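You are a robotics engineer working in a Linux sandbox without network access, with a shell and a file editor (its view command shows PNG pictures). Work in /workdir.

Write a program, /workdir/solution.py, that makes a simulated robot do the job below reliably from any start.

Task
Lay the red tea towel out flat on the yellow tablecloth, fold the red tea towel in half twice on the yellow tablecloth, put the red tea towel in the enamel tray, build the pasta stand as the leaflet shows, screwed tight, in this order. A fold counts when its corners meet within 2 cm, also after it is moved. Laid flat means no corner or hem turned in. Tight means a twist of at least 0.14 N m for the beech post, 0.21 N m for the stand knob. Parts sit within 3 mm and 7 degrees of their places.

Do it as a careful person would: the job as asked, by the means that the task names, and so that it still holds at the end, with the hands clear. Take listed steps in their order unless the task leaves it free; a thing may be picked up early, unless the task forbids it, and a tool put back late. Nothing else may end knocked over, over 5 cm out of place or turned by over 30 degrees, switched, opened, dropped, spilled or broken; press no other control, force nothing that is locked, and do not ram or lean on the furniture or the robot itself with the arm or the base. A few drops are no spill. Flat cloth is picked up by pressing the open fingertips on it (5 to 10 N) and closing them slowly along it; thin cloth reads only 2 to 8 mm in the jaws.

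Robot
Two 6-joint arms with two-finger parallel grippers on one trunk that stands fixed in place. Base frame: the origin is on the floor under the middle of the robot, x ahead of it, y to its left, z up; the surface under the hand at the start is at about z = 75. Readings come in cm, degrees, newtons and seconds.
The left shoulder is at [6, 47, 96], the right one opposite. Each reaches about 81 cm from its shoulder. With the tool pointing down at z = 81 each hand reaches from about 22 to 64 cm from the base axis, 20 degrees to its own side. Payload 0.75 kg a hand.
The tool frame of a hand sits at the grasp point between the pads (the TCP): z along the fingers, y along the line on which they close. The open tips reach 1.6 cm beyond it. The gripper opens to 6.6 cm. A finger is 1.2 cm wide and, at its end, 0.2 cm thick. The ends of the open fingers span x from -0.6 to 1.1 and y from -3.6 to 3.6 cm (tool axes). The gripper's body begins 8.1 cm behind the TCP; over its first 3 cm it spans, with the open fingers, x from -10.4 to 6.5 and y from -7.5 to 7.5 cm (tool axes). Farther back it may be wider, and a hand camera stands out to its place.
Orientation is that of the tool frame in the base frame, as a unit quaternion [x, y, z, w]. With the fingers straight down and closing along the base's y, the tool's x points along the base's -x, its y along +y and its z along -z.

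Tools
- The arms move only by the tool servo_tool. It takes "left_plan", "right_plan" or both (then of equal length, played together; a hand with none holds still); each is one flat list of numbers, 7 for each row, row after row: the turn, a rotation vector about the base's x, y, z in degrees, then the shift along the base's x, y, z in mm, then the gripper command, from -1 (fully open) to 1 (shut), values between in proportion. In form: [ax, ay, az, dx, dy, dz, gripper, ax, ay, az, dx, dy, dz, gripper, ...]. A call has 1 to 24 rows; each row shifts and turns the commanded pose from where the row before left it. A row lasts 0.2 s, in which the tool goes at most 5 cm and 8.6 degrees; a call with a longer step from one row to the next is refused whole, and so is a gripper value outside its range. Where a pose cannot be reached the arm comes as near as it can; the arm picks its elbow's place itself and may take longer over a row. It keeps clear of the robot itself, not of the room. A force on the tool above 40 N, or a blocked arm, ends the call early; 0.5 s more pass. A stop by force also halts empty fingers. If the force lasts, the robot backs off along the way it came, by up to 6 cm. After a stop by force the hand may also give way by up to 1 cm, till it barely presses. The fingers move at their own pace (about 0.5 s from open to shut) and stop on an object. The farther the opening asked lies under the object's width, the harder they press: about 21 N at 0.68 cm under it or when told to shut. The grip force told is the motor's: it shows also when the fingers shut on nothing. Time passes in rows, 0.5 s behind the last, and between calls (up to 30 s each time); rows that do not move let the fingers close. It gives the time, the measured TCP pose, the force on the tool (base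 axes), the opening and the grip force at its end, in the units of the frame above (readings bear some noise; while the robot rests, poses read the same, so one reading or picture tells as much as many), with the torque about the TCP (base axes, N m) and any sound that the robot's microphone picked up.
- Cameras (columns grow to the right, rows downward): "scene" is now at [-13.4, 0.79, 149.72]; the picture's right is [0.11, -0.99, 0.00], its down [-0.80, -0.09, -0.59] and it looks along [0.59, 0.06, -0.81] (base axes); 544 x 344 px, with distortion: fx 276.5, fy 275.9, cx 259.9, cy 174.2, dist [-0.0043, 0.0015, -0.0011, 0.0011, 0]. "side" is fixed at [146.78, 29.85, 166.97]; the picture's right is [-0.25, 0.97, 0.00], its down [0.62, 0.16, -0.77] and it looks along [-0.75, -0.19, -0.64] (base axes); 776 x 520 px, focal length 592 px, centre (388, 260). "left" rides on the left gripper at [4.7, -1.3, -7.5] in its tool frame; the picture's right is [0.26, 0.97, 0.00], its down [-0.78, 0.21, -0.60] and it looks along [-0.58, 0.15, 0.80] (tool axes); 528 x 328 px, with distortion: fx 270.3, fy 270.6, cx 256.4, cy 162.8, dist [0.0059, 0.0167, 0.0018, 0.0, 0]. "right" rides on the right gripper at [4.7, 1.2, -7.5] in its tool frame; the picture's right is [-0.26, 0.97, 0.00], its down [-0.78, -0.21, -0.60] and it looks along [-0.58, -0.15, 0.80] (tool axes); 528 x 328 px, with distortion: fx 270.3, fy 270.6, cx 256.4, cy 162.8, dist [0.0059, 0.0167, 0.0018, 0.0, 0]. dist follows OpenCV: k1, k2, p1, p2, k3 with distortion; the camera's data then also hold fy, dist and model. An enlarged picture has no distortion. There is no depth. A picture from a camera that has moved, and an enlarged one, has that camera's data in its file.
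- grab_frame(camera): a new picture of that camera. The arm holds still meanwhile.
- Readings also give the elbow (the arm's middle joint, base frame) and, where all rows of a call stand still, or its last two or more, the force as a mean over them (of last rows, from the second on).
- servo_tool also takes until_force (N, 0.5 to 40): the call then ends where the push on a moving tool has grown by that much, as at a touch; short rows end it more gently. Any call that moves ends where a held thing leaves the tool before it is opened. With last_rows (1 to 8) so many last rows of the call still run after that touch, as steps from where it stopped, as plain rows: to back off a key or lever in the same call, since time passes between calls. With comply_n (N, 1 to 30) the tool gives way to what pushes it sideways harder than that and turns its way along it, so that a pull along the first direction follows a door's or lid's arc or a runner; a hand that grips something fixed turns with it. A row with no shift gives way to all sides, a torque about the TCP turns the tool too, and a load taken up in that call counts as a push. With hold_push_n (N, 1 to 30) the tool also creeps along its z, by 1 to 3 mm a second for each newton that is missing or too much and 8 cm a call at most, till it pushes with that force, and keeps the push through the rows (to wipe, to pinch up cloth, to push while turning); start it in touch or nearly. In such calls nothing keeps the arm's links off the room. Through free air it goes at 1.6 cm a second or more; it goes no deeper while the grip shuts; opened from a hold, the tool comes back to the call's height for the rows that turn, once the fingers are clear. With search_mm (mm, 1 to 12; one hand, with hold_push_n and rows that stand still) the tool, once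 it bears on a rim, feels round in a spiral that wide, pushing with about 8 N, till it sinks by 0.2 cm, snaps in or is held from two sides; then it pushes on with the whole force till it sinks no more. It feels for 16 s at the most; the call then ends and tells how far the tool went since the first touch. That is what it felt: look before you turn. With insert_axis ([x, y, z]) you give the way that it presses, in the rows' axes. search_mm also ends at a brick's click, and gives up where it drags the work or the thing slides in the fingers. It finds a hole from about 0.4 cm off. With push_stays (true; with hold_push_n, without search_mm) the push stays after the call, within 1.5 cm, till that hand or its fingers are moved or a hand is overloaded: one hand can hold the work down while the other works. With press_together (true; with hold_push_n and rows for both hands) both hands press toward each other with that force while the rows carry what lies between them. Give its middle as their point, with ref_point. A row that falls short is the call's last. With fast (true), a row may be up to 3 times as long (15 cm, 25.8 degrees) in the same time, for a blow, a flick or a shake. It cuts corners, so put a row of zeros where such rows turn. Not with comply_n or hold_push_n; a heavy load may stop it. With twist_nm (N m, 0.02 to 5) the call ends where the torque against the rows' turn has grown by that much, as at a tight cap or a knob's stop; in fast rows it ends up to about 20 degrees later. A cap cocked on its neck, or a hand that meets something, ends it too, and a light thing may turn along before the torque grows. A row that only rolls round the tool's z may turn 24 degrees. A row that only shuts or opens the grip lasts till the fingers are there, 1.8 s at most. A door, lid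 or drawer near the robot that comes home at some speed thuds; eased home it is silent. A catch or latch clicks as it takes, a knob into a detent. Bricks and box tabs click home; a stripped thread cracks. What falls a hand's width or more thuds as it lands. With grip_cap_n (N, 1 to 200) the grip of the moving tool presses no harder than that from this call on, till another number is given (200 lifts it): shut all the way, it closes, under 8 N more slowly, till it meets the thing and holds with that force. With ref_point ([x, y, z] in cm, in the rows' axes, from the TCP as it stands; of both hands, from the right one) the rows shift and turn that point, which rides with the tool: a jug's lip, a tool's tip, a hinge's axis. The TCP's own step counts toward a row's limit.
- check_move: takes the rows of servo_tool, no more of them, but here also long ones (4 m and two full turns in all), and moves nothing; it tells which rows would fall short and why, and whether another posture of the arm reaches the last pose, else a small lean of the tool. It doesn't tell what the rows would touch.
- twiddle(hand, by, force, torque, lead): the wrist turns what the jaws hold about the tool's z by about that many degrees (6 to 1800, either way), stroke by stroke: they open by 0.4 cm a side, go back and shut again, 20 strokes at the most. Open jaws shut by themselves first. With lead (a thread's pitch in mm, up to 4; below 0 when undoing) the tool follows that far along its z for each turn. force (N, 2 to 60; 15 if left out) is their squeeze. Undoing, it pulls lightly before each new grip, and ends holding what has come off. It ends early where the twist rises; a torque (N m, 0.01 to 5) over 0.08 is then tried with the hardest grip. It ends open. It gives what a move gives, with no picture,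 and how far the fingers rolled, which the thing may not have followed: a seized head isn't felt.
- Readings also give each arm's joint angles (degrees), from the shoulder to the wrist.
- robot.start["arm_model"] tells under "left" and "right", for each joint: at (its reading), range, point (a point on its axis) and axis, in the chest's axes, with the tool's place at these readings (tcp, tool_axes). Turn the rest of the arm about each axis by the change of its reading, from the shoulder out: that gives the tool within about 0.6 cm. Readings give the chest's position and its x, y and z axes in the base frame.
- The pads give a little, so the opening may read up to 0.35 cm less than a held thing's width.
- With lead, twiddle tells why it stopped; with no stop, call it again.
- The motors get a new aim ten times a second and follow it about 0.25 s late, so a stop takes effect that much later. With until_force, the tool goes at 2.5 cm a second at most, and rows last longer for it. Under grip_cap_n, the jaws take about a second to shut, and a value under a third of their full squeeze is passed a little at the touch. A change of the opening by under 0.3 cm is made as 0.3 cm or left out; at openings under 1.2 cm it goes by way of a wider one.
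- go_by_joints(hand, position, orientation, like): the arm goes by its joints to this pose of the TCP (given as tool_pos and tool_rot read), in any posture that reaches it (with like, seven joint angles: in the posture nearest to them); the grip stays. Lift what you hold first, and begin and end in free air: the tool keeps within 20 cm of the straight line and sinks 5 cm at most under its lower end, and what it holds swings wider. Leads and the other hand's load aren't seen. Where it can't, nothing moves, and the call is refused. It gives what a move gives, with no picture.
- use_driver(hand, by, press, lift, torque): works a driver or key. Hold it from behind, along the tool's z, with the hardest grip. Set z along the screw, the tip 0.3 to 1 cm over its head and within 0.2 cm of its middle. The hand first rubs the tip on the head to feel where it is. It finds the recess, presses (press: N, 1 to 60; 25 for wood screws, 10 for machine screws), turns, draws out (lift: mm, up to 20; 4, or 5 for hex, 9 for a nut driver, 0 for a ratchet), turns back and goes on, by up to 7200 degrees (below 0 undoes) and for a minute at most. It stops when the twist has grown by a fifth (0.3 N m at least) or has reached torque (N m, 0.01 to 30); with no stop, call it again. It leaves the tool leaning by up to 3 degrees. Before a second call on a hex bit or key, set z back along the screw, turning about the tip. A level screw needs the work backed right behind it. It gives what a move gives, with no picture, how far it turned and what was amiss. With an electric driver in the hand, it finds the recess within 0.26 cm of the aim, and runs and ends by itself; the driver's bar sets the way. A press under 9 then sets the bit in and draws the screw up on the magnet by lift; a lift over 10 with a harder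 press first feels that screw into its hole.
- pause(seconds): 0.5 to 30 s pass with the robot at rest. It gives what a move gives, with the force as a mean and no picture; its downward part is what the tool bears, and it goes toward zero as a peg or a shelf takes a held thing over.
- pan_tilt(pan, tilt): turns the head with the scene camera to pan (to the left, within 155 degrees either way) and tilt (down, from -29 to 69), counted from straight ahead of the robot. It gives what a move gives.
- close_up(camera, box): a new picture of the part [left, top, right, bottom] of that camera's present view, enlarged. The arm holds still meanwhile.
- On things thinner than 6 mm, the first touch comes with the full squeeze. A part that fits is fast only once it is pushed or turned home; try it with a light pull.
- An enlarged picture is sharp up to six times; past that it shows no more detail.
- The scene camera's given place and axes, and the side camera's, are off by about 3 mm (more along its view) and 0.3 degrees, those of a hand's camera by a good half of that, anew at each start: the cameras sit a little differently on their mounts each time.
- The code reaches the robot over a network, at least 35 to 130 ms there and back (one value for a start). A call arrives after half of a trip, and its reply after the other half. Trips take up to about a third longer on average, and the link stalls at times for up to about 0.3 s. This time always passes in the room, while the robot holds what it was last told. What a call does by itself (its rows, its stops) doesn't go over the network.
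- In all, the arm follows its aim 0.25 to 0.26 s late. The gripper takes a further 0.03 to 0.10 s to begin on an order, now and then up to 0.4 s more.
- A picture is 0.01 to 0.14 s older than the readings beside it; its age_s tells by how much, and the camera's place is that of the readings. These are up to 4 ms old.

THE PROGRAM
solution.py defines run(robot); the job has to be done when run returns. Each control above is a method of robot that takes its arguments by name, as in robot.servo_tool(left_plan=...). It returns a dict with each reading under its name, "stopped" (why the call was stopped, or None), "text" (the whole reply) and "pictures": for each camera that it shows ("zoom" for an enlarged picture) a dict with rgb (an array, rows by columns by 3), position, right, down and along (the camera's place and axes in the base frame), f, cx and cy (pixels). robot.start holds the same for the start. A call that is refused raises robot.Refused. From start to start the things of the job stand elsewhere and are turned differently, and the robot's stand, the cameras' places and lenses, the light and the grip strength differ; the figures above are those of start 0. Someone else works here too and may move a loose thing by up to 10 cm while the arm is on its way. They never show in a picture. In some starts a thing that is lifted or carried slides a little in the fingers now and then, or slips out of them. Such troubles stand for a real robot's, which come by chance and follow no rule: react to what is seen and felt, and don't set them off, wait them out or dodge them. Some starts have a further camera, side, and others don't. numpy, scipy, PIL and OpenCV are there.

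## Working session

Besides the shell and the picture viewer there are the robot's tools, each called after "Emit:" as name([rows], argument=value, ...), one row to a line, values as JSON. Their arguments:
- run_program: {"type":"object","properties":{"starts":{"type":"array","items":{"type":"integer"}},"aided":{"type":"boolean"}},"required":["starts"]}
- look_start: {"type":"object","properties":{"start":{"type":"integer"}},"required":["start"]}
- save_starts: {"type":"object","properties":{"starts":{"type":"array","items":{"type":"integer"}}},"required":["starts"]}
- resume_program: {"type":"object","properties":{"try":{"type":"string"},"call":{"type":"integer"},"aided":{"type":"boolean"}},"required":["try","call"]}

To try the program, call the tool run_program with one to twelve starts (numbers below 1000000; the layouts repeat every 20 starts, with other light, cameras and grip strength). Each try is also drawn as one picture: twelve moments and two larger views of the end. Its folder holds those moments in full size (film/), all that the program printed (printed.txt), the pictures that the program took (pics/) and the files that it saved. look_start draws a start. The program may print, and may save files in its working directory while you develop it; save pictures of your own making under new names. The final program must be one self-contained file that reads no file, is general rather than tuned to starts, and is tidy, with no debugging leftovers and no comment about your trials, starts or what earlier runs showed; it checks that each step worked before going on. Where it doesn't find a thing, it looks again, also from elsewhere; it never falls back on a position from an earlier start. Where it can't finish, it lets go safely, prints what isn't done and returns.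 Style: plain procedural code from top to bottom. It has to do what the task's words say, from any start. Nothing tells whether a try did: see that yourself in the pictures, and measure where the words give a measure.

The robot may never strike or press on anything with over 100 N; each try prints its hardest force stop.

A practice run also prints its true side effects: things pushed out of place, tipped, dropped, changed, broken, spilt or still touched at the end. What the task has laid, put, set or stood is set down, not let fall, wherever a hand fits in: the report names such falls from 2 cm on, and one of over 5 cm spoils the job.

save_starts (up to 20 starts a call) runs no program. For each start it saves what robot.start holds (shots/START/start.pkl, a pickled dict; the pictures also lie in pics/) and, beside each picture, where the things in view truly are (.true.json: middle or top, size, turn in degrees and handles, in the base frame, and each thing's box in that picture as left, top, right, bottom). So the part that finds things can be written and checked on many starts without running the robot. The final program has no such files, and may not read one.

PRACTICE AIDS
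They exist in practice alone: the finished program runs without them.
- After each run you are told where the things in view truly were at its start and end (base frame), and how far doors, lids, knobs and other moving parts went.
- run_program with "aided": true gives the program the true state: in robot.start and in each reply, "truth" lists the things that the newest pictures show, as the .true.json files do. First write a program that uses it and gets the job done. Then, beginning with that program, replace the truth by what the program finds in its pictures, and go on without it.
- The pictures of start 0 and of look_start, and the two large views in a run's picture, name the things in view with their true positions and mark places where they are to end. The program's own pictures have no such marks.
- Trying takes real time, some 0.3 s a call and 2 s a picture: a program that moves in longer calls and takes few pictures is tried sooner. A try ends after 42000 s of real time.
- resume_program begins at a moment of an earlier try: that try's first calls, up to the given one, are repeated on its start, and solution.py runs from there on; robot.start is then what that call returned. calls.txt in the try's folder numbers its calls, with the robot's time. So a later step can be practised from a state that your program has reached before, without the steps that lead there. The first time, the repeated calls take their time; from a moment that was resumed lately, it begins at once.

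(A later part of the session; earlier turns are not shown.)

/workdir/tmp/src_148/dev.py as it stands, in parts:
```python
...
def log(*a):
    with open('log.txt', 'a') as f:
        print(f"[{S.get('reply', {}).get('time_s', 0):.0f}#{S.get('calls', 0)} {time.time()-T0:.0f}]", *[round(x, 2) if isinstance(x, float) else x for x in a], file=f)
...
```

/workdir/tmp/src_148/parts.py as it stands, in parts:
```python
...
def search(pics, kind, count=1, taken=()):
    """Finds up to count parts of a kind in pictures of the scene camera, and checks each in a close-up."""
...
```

View /workdir/tmp/m.png

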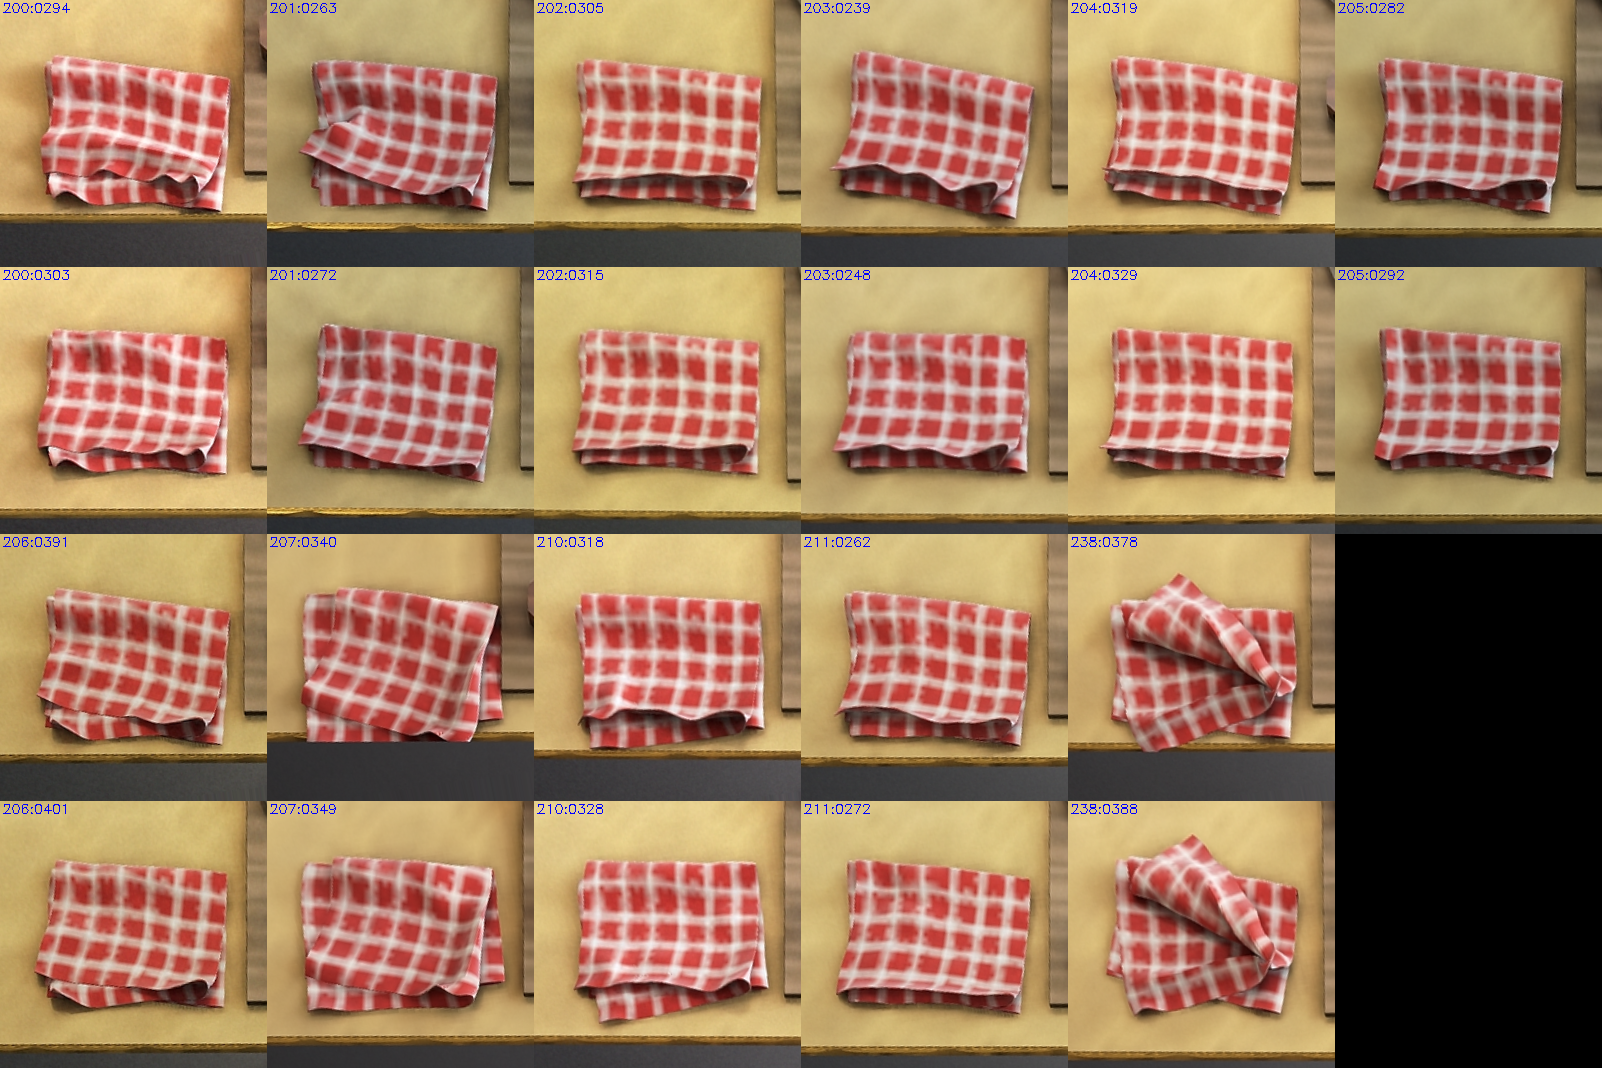

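```bash
cd /workdir && cat > tmp/g2.py <<'E'
import sys,glob,re,os,numpy as np
f=lambda s:np.array([float(x) for x in s.replace('|',' ').split()])
for run in sys.argv[1:]:
  for d in sorted(glob.glob(f'runs/{run}_*')):
    t=open(d+'/log.txt').read().split('PASS')[0]
    if 'checkpoint drawn2' not in t or 'checkpoint even1' not in t: continue
    t=t.split('checkpoint even1')[1]; a,b=t.split('checkpoint drawn2')[:2]
    seen=f(re.findall(r'\] seen (.*?) open',a)[-1]).reshape(4,3)
    pl=f(re.findall(r'planned \[([^]]*)\]',a)[-1]); eo=re.findall(r'edge off left (\S+)',a)[-1]
    L=lambda n,s:(lambda m:(f(m[0]),float(m[1]),float(m[2])))(re.findall(n+r' left \[([^]]*)\] t(\S+) o(\S+)',s)[-1])
    pr,sh,pi,dr=L('pressed',a),L('shut',a),L('pinched',a),L('drawn',b)
    pin=f(re.findall(r'\] pinched (\d.*?) open',a)[-1]).reshape(4,3); D=f(re.findall(r'\] drawn (\d.*?) open',b)[0]).reshape(4,3)
    m=re.search(r'OVERLAP 2 short\s*(\S+) over\s*(\S+) in \[([^]]*)\] side \[([^]]*)\] z \[([^]]*)\] (W\S+)',b)
    res=''
    if m: i,s,z=f(m[3]),f(m[4]),f(m[5]); res='c1 %.1f D %.1f lat %.1f z3 %.1f'%(i[1]-i[0],i[3]-i[2],s[2]-s[3],z[3]-z[0])
    sl=(pl[2]-pl[0])/(pl[3]-pl[1]); bite=[seen[k,0]-sl*(seen[k,1]-pr[0][1])-(pr[0][0]-pr[2]/2) for k in (2,3)]
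    v=lambda x:'(%4.1f %3.1f %4.1f)'%tuple(x)
    print(d.split('start')[1],'bite %.1f %.1f z2 %.1f t%.1f'%(*bite,seen[2,2]-75,sh[1]),'o %.2f %.2f %.2f'%(sh[2],pi[2],dr[2]),'drawn',v(D[2]-dr[0]),v(D[3]-dr[0]),'01 %.1f'%(D[1,0]-D[0,0]),'|',res)
E
python3 tmp/g2.py 152 153 155
```

```text
140 bite 4.2 4.5 z2 0.9 t0.6 o 0.67 0.62 0.61 drawn ( 2.0 3.3  0.9) ( 1.7 4.8  0.1) 01 0.2 | c1 0.3 D 1.7 lat 1.5 z3 1.9
141 bite 4.7 5.1 z2 0.6 t0.6 o 0.60 0.49 0.47 drawn ( 2.0 3.0  0.8) ( 2.0 4.4  0.3) 01 0.0 | c1 0.1 D 1.4 lat 1.7 z3 1.0
142 bite 4.2 4.1 z2 0.8 t1.0 o 0.65 0.62 0.62 drawn ( 1.4 2.4  0.5) ( 1.0 3.4 -0.2) 01 0.1 | c1 0.2 D 1.5 lat 1.2 z3 -0.2
144 bite 3.3 3.8 z2 1.0 t0.7 o 0.40 0.36 0.36 drawn (-0.8 2.8  3.5) ( 0.4 3.3  0.1) 01 0.0 | c1 0.2 D 3.2 lat 0.7 z3 2.1
145 bite 2.4 4.4 z2 1.1 t0.5 o 0.33 0.22 0.22 drawn (-1.3 2.6  1.2) ( 0.0 -0.3  0.5) 01 -0.4 | c1 0.0 D 0.8 lat -2.7 z3 1.4
146 bite 4.6 4.3 z2 0.7 t1.1 o 0.75 0.29 0.29 drawn ( 0.6 2.5  0.1) (-0.5 3.1 -1.0) 01 0.4 | c1 0.6 D 2.5 lat 1.8 z3 0.3
147 bite 4.6 4.3 z2 1.1 t0.9 o 0.74 0.46 0.46 drawn ( 1.5 2.1  0.9) ( 1.3 3.7  0.2) 01 0.0 | c1 0.1 D 1.4 lat 1.5 z3 -0.3
170 bite 5.0 5.1 z2 0.8 t0.3 o 0.29 0.29 0.29 drawn ( 0.7 3.1  3.4) ( 1.0 2.8  3.0) 01 -0.2 | c1 -0.1 D 2.1 lat 1.2 z3 0.3
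171 bite 4.1 3.6 z2 0.7 t0.8 o 0.89 0.33 0.33 drawn ( 0.1 2.1  0.1) (-0.1 2.5  1.0) 01 0.5 | c1 0.3 D 1.3 lat 1.2 z3 0.5
180 bite 4.2 4.6 z2 0.8 t0.7 o 1.05 0.32 0.32 drawn ( 0.0 2.4  3.6) ( 1.3 3.1  0.1) 01 -0.3 | c1 -0.2 D 2.0 lat 1.1 z3 2.2
181 bite 4.2 4.5 z2 0.6 t0.4 o 1.13 0.38 0.38 drawn (-0.2 2.6  3.7) ( 0.4 3.8  0.2) 01 0.0 | c1 0.1 D 1.5 lat 1.2 z3 1.6
182 bite 4.8 4.9 z2 0.7 t1.0 o 0.67 0.42 0.42 drawn ( 2.1 2.5  1.1) ( 2.1 3.9  0.8) 01 0.2 | c1 0.2 D 1.0 lat 1.4 z3 0.6
183 bite 4.4 4.7 z2 0.6 t0.6 o 0.66 0.51 0.48 drawn ( 1.9 2.7  0.7) ( 1.7 3.9  0.2) 01 0.2 | c1 0.2 D 1.6 lat 1.7 z3 1.0
185 bite 3.6 4.2 z2 1.2 t0.8 o 0.76 0.51 0.49 drawn ( 1.5 2.1  1.5) ( 1.0 3.7 -0.2) 01 0.3 | c1 0.3 D 1.6 lat 1.3 z3 1.9
186 bite 3.9 4.5 z2 0.9 t0.8 o 0.91 0.91 0.91 drawn ( 1.2 2.7  3.0) ( 0.9 2.6  1.3) 01 0.4 | c1 0.3 D 1.1 lat -1.7 z3 1.9
188 bite 4.8 4.6 z2 0.8 t0.9 o 0.66 0.33 0.31 drawn ( 0.9 2.3  0.6) ( 0.5 2.5  1.6) 01 0.2 | c1 0.3 D 0.9 lat 1.3 z3 0.3
189 bite 4.1 4.8 z2 0.7 t0.8 o 1.04 0.29 0.29 drawn ( 0.2 2.0  3.4) ( 1.1 3.8  0.0) 01 0.0 | c1 0.2 D 2.0 lat 1.9 z3 1.5
192 bite 4.4 4.9 z2 0.6 t0.8 o 0.48 0.35 0.35 drawn ( 0.2 2.9  3.7) ( 1.5 3.7  0.6) 01 0.0 | c1 0.1 D 0.3 lat 0.6 z3 1.7
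193 bite 4.4 4.2 z2 0.7 t0.6 o 0.72 0.64 0.64 drawn ( 1.4 2.6  0.9) ( 1.4 3.8  0.2) 01 0.1 | c1 0.2 D 1.5 lat 1.8 z3 -0.1
197 bite 4.6 4.6 z2 0.8 t0.7 o 0.85 0.64 0.63 drawn ( 1.9 3.2  0.5) ( 1.3 4.1 -0.4) 01 0.1 | c1 0.1 D 2.1 lat 1.2 z3 1.7
200 bite 3.1 3.5 z2 0.8 t0.6 o 0.50 0.27 0.27 drawn ( 0.4 2.5  1.6) ( 0.8 3.7  1.4) 01 1.1 | c1 1.2 D 2.3 lat 2.0 z3 0.1
201 bite 3.4 4.5 z2 0.8 t0.9 o 0.28 0.28 0.28 drawn (-0.4 2.3  3.4) ( 0.4 3.3  0.0) 01 0.0 | c1 0.1 D 1.4 lat 1.2 z3 1.4
202 bite 4.1 4.1 z2 0.8 t0.8 o 0.76 0.72 0.72 drawn ( 1.3 3.0  0.8) ( 1.0 4.0  0.3) 01 0.2 | c1 0.2 D 1.2 lat 1.0 z3 0.9
203 bite 4.3 4.8 z2 0.6 t0.7 o 1.12 0.32 0.32 drawn (-0.2 2.7  3.5) ( 1.1 4.1  0.2) 01 0.1 | c1 0.2 D 1.0 lat 1.5 z3 1.5
204 bite 4.6 4.7 z2 0.6 t0.9 o 0.65 0.60 0.60 drawn ( 1.6 1.9  0.7) ( 1.4 3.2 -0.2) 01 -0.5 | c1 -0.1 D 0.9 lat 1.2 z3 1.5
205 bite 4.8 5.2 z2 0.8 t0.5 o 1.10 0.26 0.26 drawn ( 1.4 2.0  3.9) ( 2.8 2.5  1.6) 01 0.3 | c1 0.2 D 0.9 lat 1.5 z3 1.2
206 bite 3.1 3.7 z2 0.7 t0.6 o 0.38 0.36 0.31 drawn ( 0.1 2.5  0.2) ( 0.1 4.0  0.5) 01 1.1 | c1 1.1 D 2.1 lat 2.3 z3 1.1
207 bite 4.3 2.8 z2 0.9 t0.7 o 1.04 1.08 1.08 drawn ( 0.8 1.9  2.7) ( 5.1 -7.1 -9.1) 01 2.4 | c1 2.6 D 3.8 lat -0.1 z3 0.2
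210 bite 3.2 3.8 z2 1.0 t1.2 o 0.51 0.43 0.32 drawn ( 1.0 1.6  0.6) (-0.1 3.1  0.1) 01 0.2 | c1 0.1 D 4.0 lat 1.9 z3 0.2
211 bite 3.9 4.0 z2 0.8 t0.8 o 1.03 0.28 0.28 drawn ( 0.1 2.7  3.5) ( 1.2 4.0  0.4) 01 -0.2 | c1 -0.1 D 0.6 lat 1.1 z3 0.5
218 bite 4.4 4.2 z2 0.6 t0.5 o 0.84 0.80 0.30 drawn ( 0.2 1.6  1.1) (-0.2 2.9  0.1) 01 0.2 | 
238 bite 3.1 4.0 z2 0.8 t0.4 o 0.47 0.22 0.22 drawn ( 0.2 0.9  1.8) ( 9.6 -3.1 -9.3) 01 0.3 | 
```

```bash
cd /workdir; ls; wc -l src/{core,vision,parts,cloth,towel,stand,main}.py
```

```text
bs.py
build.py
fc.sh
fl.sh
fq.sh
fs.sh
lg.sh
lr.sh
mk.sh
pics
runs
shots
sm.py
solution.py
src
st.sh
start0
tl.sh
tmp
   417 src/core.py
   355 src/vision.py
   222 src/parts.py
   163 src/cloth.py
   811 src/towel.py
   643 src/stand.py
    41 src/main.py
  2652 total
```

```bash
cd /workdir; sed -n 1,420p src/towel.py
```

```text
# ---------------------------------------------------------------- handling the towel

FINGERTIP = vec(0.35, 0, TIP)
INSET = 1.6  # how far from its ends an edge is held
BITE = {1: 4.7, 2: 4.0}
LEAD = {1: 0.0, 2: 0.4}
SPARE = {1: vec(0.65, 1.2), 2: vec(0.15, 0.15)}
ASKEW = -6
DIAGONAL = 36.5  # the angle between the towel's length and its diagonal
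OVERHANG = 3.7  # how far the folded towel's corners stand out over the table's side when they are taken
SQUEEZE = 10  # N; a harder grip snags the cloth


def fingertips(hand, point, height, yaw, tilt=None):
    """The tool pose with the fingertips at that height over point, closing across yaw; the fingers lean only as far as the reach asks.

    With a tilt, the hand is tipped away from the robot by that, or by as much as keeps it clear of the robot.
    """
    point = at_height(point, TABLE + height)
    out = bearing(point - shoulder(hand))
    toward = out + wrap(yaw - out, 180) * (height < 1 or tilt is not None)
    least = 3 * max(height - 38, 0) - 3 * max(21 - apart(point, shoulder(hand)), 0) * (1 < height < 15 and tilt is None)
    tipped = LEVEL if tilt is None else rot((0, np.clip(6 * (26.3 - point[0]), tilt, 32), 0))
    for lean in range(32 if hand == "right" and height < 1 else int(least), 84, 2):
        R = tipped @ rot(lean * heading(toward - 90)) @ tool(yaw)
        if norm(point - R @ (FINGERTIP + 20 * UP) - shoulder(hand)) < REACH - np.clip(1.7 - height / 12, 1, 1.5):
            break
    return point - R @ FINGERTIP, R


def tips(hand):
    p, R = pose(hand)
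    return p + R @ FINGERTIP


def yaw_of(hand):
    return bearing(pose(hand)[1][:, 1]) - 90


def on_table(x, y):
    """A place on the tablecloth, counted from the table's edge and from the board with the stand's parts."""
    return vec(S["edge"] + x, S["board"] + y, TABLE)


def approach(goals, opening):
    """Brings the hands to a little above their poses, and makes sure that the towel still lies as last seen."""
    travel({hand: (p - 0.7 * at_height(R[:, 2], 0) + 4 * UP, R) for hand, (p, R) in goals.items()}, TABLE + 8, opening=opening)
    need(not vacated(S["towel"]), "the towel has been moved")


def descend(goals):
    """Lowers the fingertips to their poses 0.7 cm over the towel; leaning fingers slide forward as they press, and stay back by that."""
    reach({hand: (p - 0.7 * at_height(R[:, 2], 0), R) for hand, (p, R) in goals.items()}, 0.4, 2.0)


def hover(goals):
    approach(goals, 0)
    descend(goals)


def bear(plans, push, **options):
    """Plays rows, {hand: rows}, while the fingertips keep up a push on the cloth."""
    stopped = call("servo_tool", **{hand + "_plan": rows for hand, rows in plans.items()}, hold_push_n=push, insert_axis=[0, 0, -1], **options)["stopped"]
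    hs('bear')
    for hand in plans:
        pushed(hand, -UP)
    return not stopped


def press(slopes, push):
    """Presses the open fingertips on the cloth, and turns each hand till its closing line has its slope, {hand: degrees}."""
    for k in range(4):
        lines = {hand: pose(hand)[1][:, 1] for hand in slopes}
        turns = {hand: turn_onto(y, unit(at_height(y, 0)) + np.radians(slopes[hand]) * UP) for hand, y in lines.items()}
        if k and all(norm(rotvec(turns[hand])) < 0.4 and S["force"][hand][2] > 0.7 * push for hand in slopes):
            break
        bear({hand: row((ORIGIN, LEVEL), (ORIGIN, turn), S["grip"][hand], 8 / max(norm(rotvec(turn)), 8)) + still([S["grip"][hand]] * (2 if k else 4))
              for hand, turn in turns.items()}, push, push_stays=True)


def close_along(drifts, push, gentle, lead):
    """Shuts the pressed fingers slowly, those of the gentle hands with less force; each hand goes along by its drift for each cm that they shut."""
    for _ in range(3):
        start = max(S["opening"][hand] for hand in drifts)
        openings = [start, *np.arange(start - 0.55, 1.2, -0.55), 0]
        plans = {hand: [row((ORIGIN, LEVEL), ((a - max(b, 0.6) + 2 * lead * (a == start)) * drift, LEVEL), max(b, 1.25 * (hand in gentle)))
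                        for a, b in zip(openings, openings[1:])] for hand, drift in drifts.items()}
        if bear({hand: sum(rows, []) + [0.0] * 6 + rows[-1][6:] for hand, rows in plans.items()}, push):
            break
    if gentle:
        bear({hand: still([0] * 3) for hand in gentle}, 1.5, grip_cap_n=SQUEEZE)
    S["grip"].update(dict.fromkeys(drifts, 0))


def unjam(hands, most=0.45):
    """Cloth that stands crosswise keeps the jaws from gripping; it falls in line when they open a little and shut again."""
    for _ in range(2):
        jammed = [hand for hand in hands if S["opening"][hand] > most + angle(pose(hand)[1][:, 2], -UP) / 120]
        if jammed:
            bear({hand: still([2.2, 0]) for hand in jammed}, 5)


def closing_along(way, point, hand):
    """The yaw at which a hand's jaws close along a way at that point."""
    return bearing(way) + (90 if angle(way, heading(bearing(point - shoulder(hand)) - 60)) < 130 else -90)


def cloth_at(m, point):
    """The map of the towel round point; against the white tray only its red checks tell."""
    return m["checks" if point[2] > TABLE else "towel"]


def edge_off(hand, point, inward):
    """How much farther inward than point the hand's own camera shows the towel's edge."""
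    shown = places(np.argwhere(cloth_at(table_map(look(hand), point[2] + 0.2), point))) - point
    along = (shown @ inward)[(abs(shown @ np.cross(UP, inward)) < 0.8) & (abs(shown @ inward) < 2.5)]
    off = np.percentile(along, 3) - 0.15 if len(along) > 25 else 0.0
    log('edge off', hand, off, len(along))
    return off * (abs(off) < 1.6)


def gather(edges, layers=1, gentle=(), bite=5.4, lead=0.0, exact=False):
    """Takes the cloth by its edge, {hand: (point, the way inward)}: one finger pins it that far in, and the other sweeps the edge up to that."""
    goals, slopes, gap = {}, {}, min(OPEN - bite, 1.3)
    for hand, (point, inward) in edges.items():
        goals[hand] = fingertips(hand, point + (bite - gap) / 2 * inward, 0.7, closing_along(inward, point, max(edges)))
        slopes[hand] = max(0.8 * layers - 0.3, 0) * np.sign(goals[hand][1][:, 1] @ inward)
    approach(goals, bite + gap)
    descend({hand: (p + (exact and edge_off(hand, *edges[hand])) * edges[hand][1], R) for hand, (p, R) in goals.items()})
    press(slopes, 7)
    hs("pressed"); peek(layers == 2)
    close_along({hand: inward / 2 for hand, (_, inward) in edges.items()}, 7, gentle, lead)
    need(min(S["opening"][hand] for hand in edges) > 0.15, "a hand did not get hold of the towel")


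def rub(points, yaw, tilt=None):
    """Takes the pressed fingertips to their points, {hand: point}."""
    goals = {hand: fingertips(hand, point, 0.7, yaw, tilt) for hand, point in points.items()}
    follow(lines({hand: [(p + (tips(hand)[2] - TABLE - 0.7) * UP, R)] for hand, (p, R) in goals.items()}, 0.9),
           rest=0, hold_push_n=4, insert_axis=[0, 0, -1], push_stays=True)
    for hand in points:
        pushed(hand, -UP)


def stroke(path, turn=0.0):
    """The left hand presses its shut fingertips on the towel and slides it along the path, turning with it."""
    yaws = bearing(path[0] - shoulder("left")) + turn * np.linspace(-0.5, 0.5, len(path))
    hover({"left": fingertips("left", path[0], 0.7, yaws[0])})
    bear({"left": still([0] * 5)}, 4, push_stays=True)
    for point, yaw in [*zip(path[1:], yaws[1:]), (path[-1], yaws[-1])]:
        if apart(point, tips("left")) > 0.7:
            rub({"left": point}, yaw)
            hs('stroked')
    rise(["left"], TABLE + 5, rest=0)


def let_go(*hands, width=5.0):
    S["grip"].update(dict.fromkeys(hands, width))
    call("servo_tool", **{hand + "_plan": still([width]) for hand in hands}, grip_cap_n=200)


def aside(*hands):
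    """Takes hands just out of the scene camera's view of the towel."""
    spots = dict(left=(vec(25, 13, -3), tool(25)), right=(vec(20, 35, -3), tool(70)))
    goals = {hand: (shoulder(hand) + p, R) for hand, (p, R) in spots.items() if hand in hands and norm(shoulder(hand) + p - pose(hand)[0]) > 3}
    if goals:
        travel(goals, TABLE + 9, 4.7)


def let_down():
    """Sets down on the table what the hands may still hold of the towel, and takes them aside."""
    heights = {hand: tips(hand)[2] - TABLE for hand in HANDS if S["grip"][hand] == 0 and S["opening"][hand] > 0.08}
    if max(heights.values(), default=0) > 4.5:
        aside(*(hand for hand in HANDS if hand not in heights))
        by = (on_table(8, 11) - tips(max(heights))) * (max(heights.values()) > 12)
        carry({hand: [fingertips(hand, tips(hand) + by, h, yaw_of(hand)) for h in (height, 3)] for hand, height in heights.items()}, 3)
    if heights:
        let_go(*heights)
    aside(*HANDS)


def see_table():
    return look("scene", box_corners((20, 68), (4, 62), (TABLE,)))


def vacated(outline):
    """Whether bare tablecloth now shows within the outline of a thing."""
    bare = table_map(see_table(), outline[0, 2])["bare"]
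    within = cv2.erode(filled(cells(outline), bare).astype(np.uint8), disc(0.6))
    log('vacated', within[bare].sum() * CELL ** 2)
    return within[bare].sum() * CELL ** 2 > 12


def towel_in(pic):
    """The towel's outline, its corners counter-clockwise from the near right one, and how much is missing of their tips."""
    m = table_map(pic)
    outline = S["towel"] = places(largest(m["towel"]))
    need(len(outline) > 100, "the towel is not to be seen")
    corners = places(four_corners(cells(outline)))
    corners, cut = sharp_corners(outline, np.roll(corners, -np.argmin(corners[:, 0] + corners[:, 1]), 0))
    tw('seen', corners)
    return dict(map=m, outline=outline, corners=corners, cut=cut)


def see_towel():
    let_down()
    return towel_in(see_table())


def see_tray():
    let_down()
    tray = tray_in(see_table())
    if not tray:
        park()
        tray = tray_in(look("scene", box_corners((20, 75), (25, 76), (TABLE,))))
    log('tray', tray)
    need(tray, "the tray is not to be seen")
    return tray


def area_in(outline):
    return cv2.contourArea(outline[:, :2].astype(np.float32))


def same_place(tray, other, within):
    return apart(tray[0], other[0]) < within and abs(wrap(tray[1] - other[1], 180)) < 5 * within


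def move_tray(goal):
    """Slides the tray by its wall to the goal, turning it where it is farthest from the board, and notes where it first stood."""
    tray = see_tray()
    if not same_place(tray, goal, 2):
        middle, yaw = min(tray, goal, key=lambda at: at[0][1])
        clear = vec(middle[0], 0.3 * middle[1] + 0.7 * max(tray[0][1], goal[0][1]), TABLE), yaw
        steps = zip(*([*np.linspace(a, b, 5), *np.linspace(b, c, 5)[1:]] for a, b, c in zip(tray, clear, goal)))
        (p, R), *path = [(at_height(middle + heading(yaw + 90) * TRAY[1] / 2, TABLE + RIM + 0.3), tool(yaw)) for middle, yaw in steps]
        travel({"left": (p + 4 * UP, R)}, TABLE + 10, opening=3.4)
        need(not vacated(rectangle(tray[0] + RIM * UP, tray[1], TRAY)), "the tray has been moved")
        reach({"left": (p, R)}, step=1.5)
        S.setdefault("home", tray)
        grip("left", 0)
        carry({"left": path}, 1.2)
        let_go("left", width=3)
        need(same_place(see_tray(), goal, 2), "the tray did not come along")


def both(steps, step=2.5, exact=False, tilt=None, **options):
    """Both hands carry the towel; each step gives the places of the right and the left fingertips."""
    paths = {hand: [fingertips(hand, pair[k], pair[k][2] - TABLE, bearing(pair[1] - pair[0]) + S["twist"][hand], tilt) for pair in steps]
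             for k, hand in enumerate(("right", "left"))}
    need(carry(paths, step, **options), "the towel slipped from a hand")
    for _ in range(2 * exact):
        hs('  exact?')
        paths = {hand: path[-1:] for hand, path in paths.items() if norm(pose(hand)[0] - path[-1][0]) > 0.4}
        need(not paths or carry(paths, 1.0), "the towel slipped from a hand")


def both_tips():
    return np.array([tips("right"), tips("left")])


def raised(pair, x, height):
    """Two places on the table, moved ahead by x and lifted to height; either may differ between the two."""
    return np.c_[pair[:, 0] + x, pair[:, 1], np.zeros(2) + TABLE + height]


def take_edge(towel, inset):
    """Both hands gather the near edge and lift it; the left end may be rolled in, and is taken that far from its side."""
    corners = towel["corners"]
    v = unit(corners[3] - corners[0])
    u = np.cross(v, UP)
    ahead, beside = (towel["outline"] - corners[0]) @ u, (towel["outline"] - corners[0]) @ v
    right = corners[0] + (INSET + beside[(abs(ahead - 5.4) < 1) & (beside < 4)].max(initial=0)) * v
    gather(dict(right=(right, u), left=(corners[3] - inset * v, u)), 1, HANDS)
    unjam(HANDS)
    hs('pinched')
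    S["twist"] = {hand: wrap(yaw_of(hand) - bearing(tips("left") - tips("right"))) for hand in HANDS}
    held, back = both_tips(), min(both_tips()[:, 0].min() - S["edge"] - 0.5, 7)
    both([raised(held, -0.5, 1.5)], 1.2, rest=0)
    both([raised(held, -back / 2, 4.5), raised(held, -back, 6)], 1.2, True)


def level_pair(x, y, span):
    return np.array([on_table(x, y), on_table(x, y + span)])


def spread(most):
    """Moves the left hand away from the right one till both feel the pull of the edge between them; returns the span at which it is just taut."""
    way, felt, pull = unit(at_height(tips("left") - tips("right"), 0)), [], np.zeros(2)
    while apart(tips("left"), tips("right")) < most and (pull < (2, 1.2)).any():
        need(not shift("left", 1.0 * way)["stopped"] and min(S["opening"].values()) > 0.08, "the towel slipped from a hand")
        felt.append(vec(S["force"]["right"] @ way, -S["force"]["left"] @ way))
        pull = felt[-1] - np.median(felt[:-1] or felt, 0)
        hs('spread')
    return apart(tips("left"), tips("right")) - max(pull.min(), 0) / 8 + 0.1


# ---------------------------------------------------------------- laying flat and folding

FLING = ((10, 0.8, 37.5), (20, 1.6, 37.5), (25, 2, 37.2), (25, 2, 34.5), (22, 2, 27), (18, 2, 20), (13, 2, 14), (9, 2, 9), (5, 1.5, 5.5), (1.5, 1.5, 4), (-2, 1.5, 3.8))
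TURN = ((27.4, 28), (33.5, 25.3), (37.3, 21), (37.5, 16))


def is_flat(towel):
    short = np.tile(TOWEL, 2) - sides_of(towel["corners"])
    log('flat?', short, towel["cut"], area_in(towel["outline"]) / np.prod(TOWEL))
    return towel["cut"].max() < 1.3 and short.max() < 2.2 and area_in(towel["outline"]) > 0.9 * np.prod(TOWEL)


def lies_along(towel):
    """Whether the towel lies at about its full length, with a short edge toward the robot."""
    corners = towel["corners"]
    return (sides_of(corners) > (29.5, 0, 25, 11)).all() and abs(bearing(corners[1] - corners[0])) < 45


def tip_of(towel, way):
    """The point of the towel that lies farthest that way, and the way inward from it."""
    outline = towel["outline"]
    tip = outline[np.argmax(outline @ way)]
    return tip, unit(outline[abs(np.linalg.norm(outline - tip, axis=1) - 5) < 1].mean(0) - tip)


def draw_out(by):
    """Lifts the towel by what the left hand holds and lays it down trailing, that far off its usual place; returns the tip that hung lowest."""
    held, yaw, start = tips("left"), yaw_of("left"), on_table(-1, 1) + by
    up = [(held, 3, yaw), (0.8 * held + 0.2 * start, 25, yaw), (0.4 * held + 0.6 * start, 46, 90), (start, 46, 90)]
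    for way in (up, [(start + run * heading(24), 46 - 0.9 * run, 100) for run in (23, 47)]):
        need(carry({"left": [fingertips("left", *at) for at in way]}, rest=4), "the towel slipped from the hand")
    hs('rope'); tw('rope')
    return tip_of(towel_in(see_table()), heading(205))


def take_diagonal(towel):
    """Gets two opposite corners out of a heap, beginning with its top layer: what hangs lowest is a corner, and from a corner the opposite one."""
    (tip, inward), by, goal = tip_of(towel, heading(145)), ORIGIN, on_table(4, 2.5)
    gather(dict(left=(tip + 4 * inward, inward)), 0, HANDS, 3.2)
    for k in range(6):
        tip, inward = draw_out(by)
        log('ROPE', apart(tip, tips("left")), tip - goal)
        if apart(tip, tips("left")) < 35 + 4 * (S["opening"]["left"] > 0.45):
            gather(dict(left=tip_of(see_towel(), heading(205 + 25 * (-1) ** k))), 1, HANDS, 3.6)
            by = ORIGIN
        elif apart(tip, goal) > 3:
            by = by + goal - tip
        else:
            return gather(dict(right=(tip, heading(np.clip(bearing(inward), -10, 12)))), 1, HANDS)
    raise Failed("no corner of the towel came free")


def take_corners(towel):
    """Draws the towel up over the table's edge by its diagonal, which lays out its other corners, and takes the one next to the right hand's."""
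    take_diagonal(towel)
    hs('pinched')
    S["twist"] = dict.fromkeys(HANDS, 0)
    ways = dict(right=((tips("right"), 4), (on_table(6, 4), 26), (on_table(4.5, 2.5), 31)), left=((on_table(41, 14), 8), (on_table(36, 20), 26), (on_table(24, 34), 31)))
    need(carry({hand: [fingertips(hand, *at, 95) for at in way] for hand, way in ways.items()}), "the towel slipped from a hand")
    both([raised(level_pair(4.5, 2.5, 39), 0, 31)], rest=5)
    sv('diag')
    both([raised(level_pair(4.5, 2.5, span), x, height) for span, x, height in ((39, -6.5, 31), (39, -6.5, 21), (39, 0, 13), (39, 9, 9), (33, 17, 6))], 1.8)
    let_go("left")
    aside("left")
    gather(dict(left=tip_of(towel_in(see_table()), heading(215))), 1, HANDS, 3.6)
    hs('pinched')
    need(carry({"left": [fingertips("left", tips("left") + vec(4, 3, 0), 8, 100)]}), "the towel slipped from the hand")


def fling_out():
    """Hangs the towel by the edge that the hands hold and swings it out onto the tablecloth, so that this edge falls over the table's."""
    pair = level_pair(3.7, 3, min(apart(*both_tips()) - 0.5, 19))
    both([raised(pair, 8, 14), raised(pair, 8, 28), raised(pair, 0, 37.5)], 3.5)
    pair[1] = pair[0] + vec(-1, spread(TOWEL[1] - 3.5), 0)
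    both([raised(pair, 0, 37.5)], 1.5)
    call("pause", seconds=1.0)
    hs('hang'); tw('hang', None, 0)
    both([raised(pair + vec(0, y, 0), x, height) for x, y, height in FLING], 14.5, fast=True)
    let_go(*HANDS)
    attempt(draw_up, TOWEL[0])


def draw_on(corners, by):
    """Draws the towel away from the robot by the middle of its far edge."""
    start = corners[1:3].mean(0) - 1.5 * np.cross(unit(corners[2] - corners[1]), UP)
    stroke([start, start + np.clip(by, 2, 12) * heading(0)])


def draw_up(length):
    """Draws the towel's near edge up over the table's edge, which turns out hems and corners."""
    corners = see_towel()["corners"]
    draw_on(corners, S["edge"] + 2.5 + length * unit(corners[2] - corners[1])[1] - corners[1:3, 0].min())


def inside_corner(corners, k):
    return corners[k] + 2 * (unit(corners[k - 1] - corners[k]) + unit(corners[k - 3] - corners[k]))


def bring_near():
    """Slides the towel till both hands can take its near edge, and returns what is seen of it then."""
    goal = on_table(3.2, 2.6)
    for _ in range(5):
        towel = see_towel()
        corners = towel["corners"]
        if corners[::3, 0].min() < goal[0] - 1.9:
            draw_on(corners, goal[0] + 1 - corners[::3, 0].min())
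        elif apart(corners[0], shoulder("right")) > apart(goal, shoulder("right")) + 1.5 or corners[0, 1] < goal[1] - 1.6:
            leading = 3 * (bearing(goal - corners[0]) % 360 < 150)
            stroke(inside_corner(corners, leading) + np.array([ORIGIN, goal - corners[0]]), -np.clip(bearing(corners[1] - corners[0]), -35, 35))
        else:
            return towel
    raise Failed("the towel is not where both hands reach it")


def lay_flat():
    """Shakes the towel out by its near edge; if that is not free, or four such shakes have not helped, by two corners."""
    towel = see_towel()
    if not (lies_along(towel) and is_flat(towel)):
        S["shakes"] = (S.get("shakes", 0) + 1) % 5 * lies_along(towel)
        if S["shakes"]:
            take_edge(bring_near(), 4.2 if S["shakes"] == 3 else 2.2)
```

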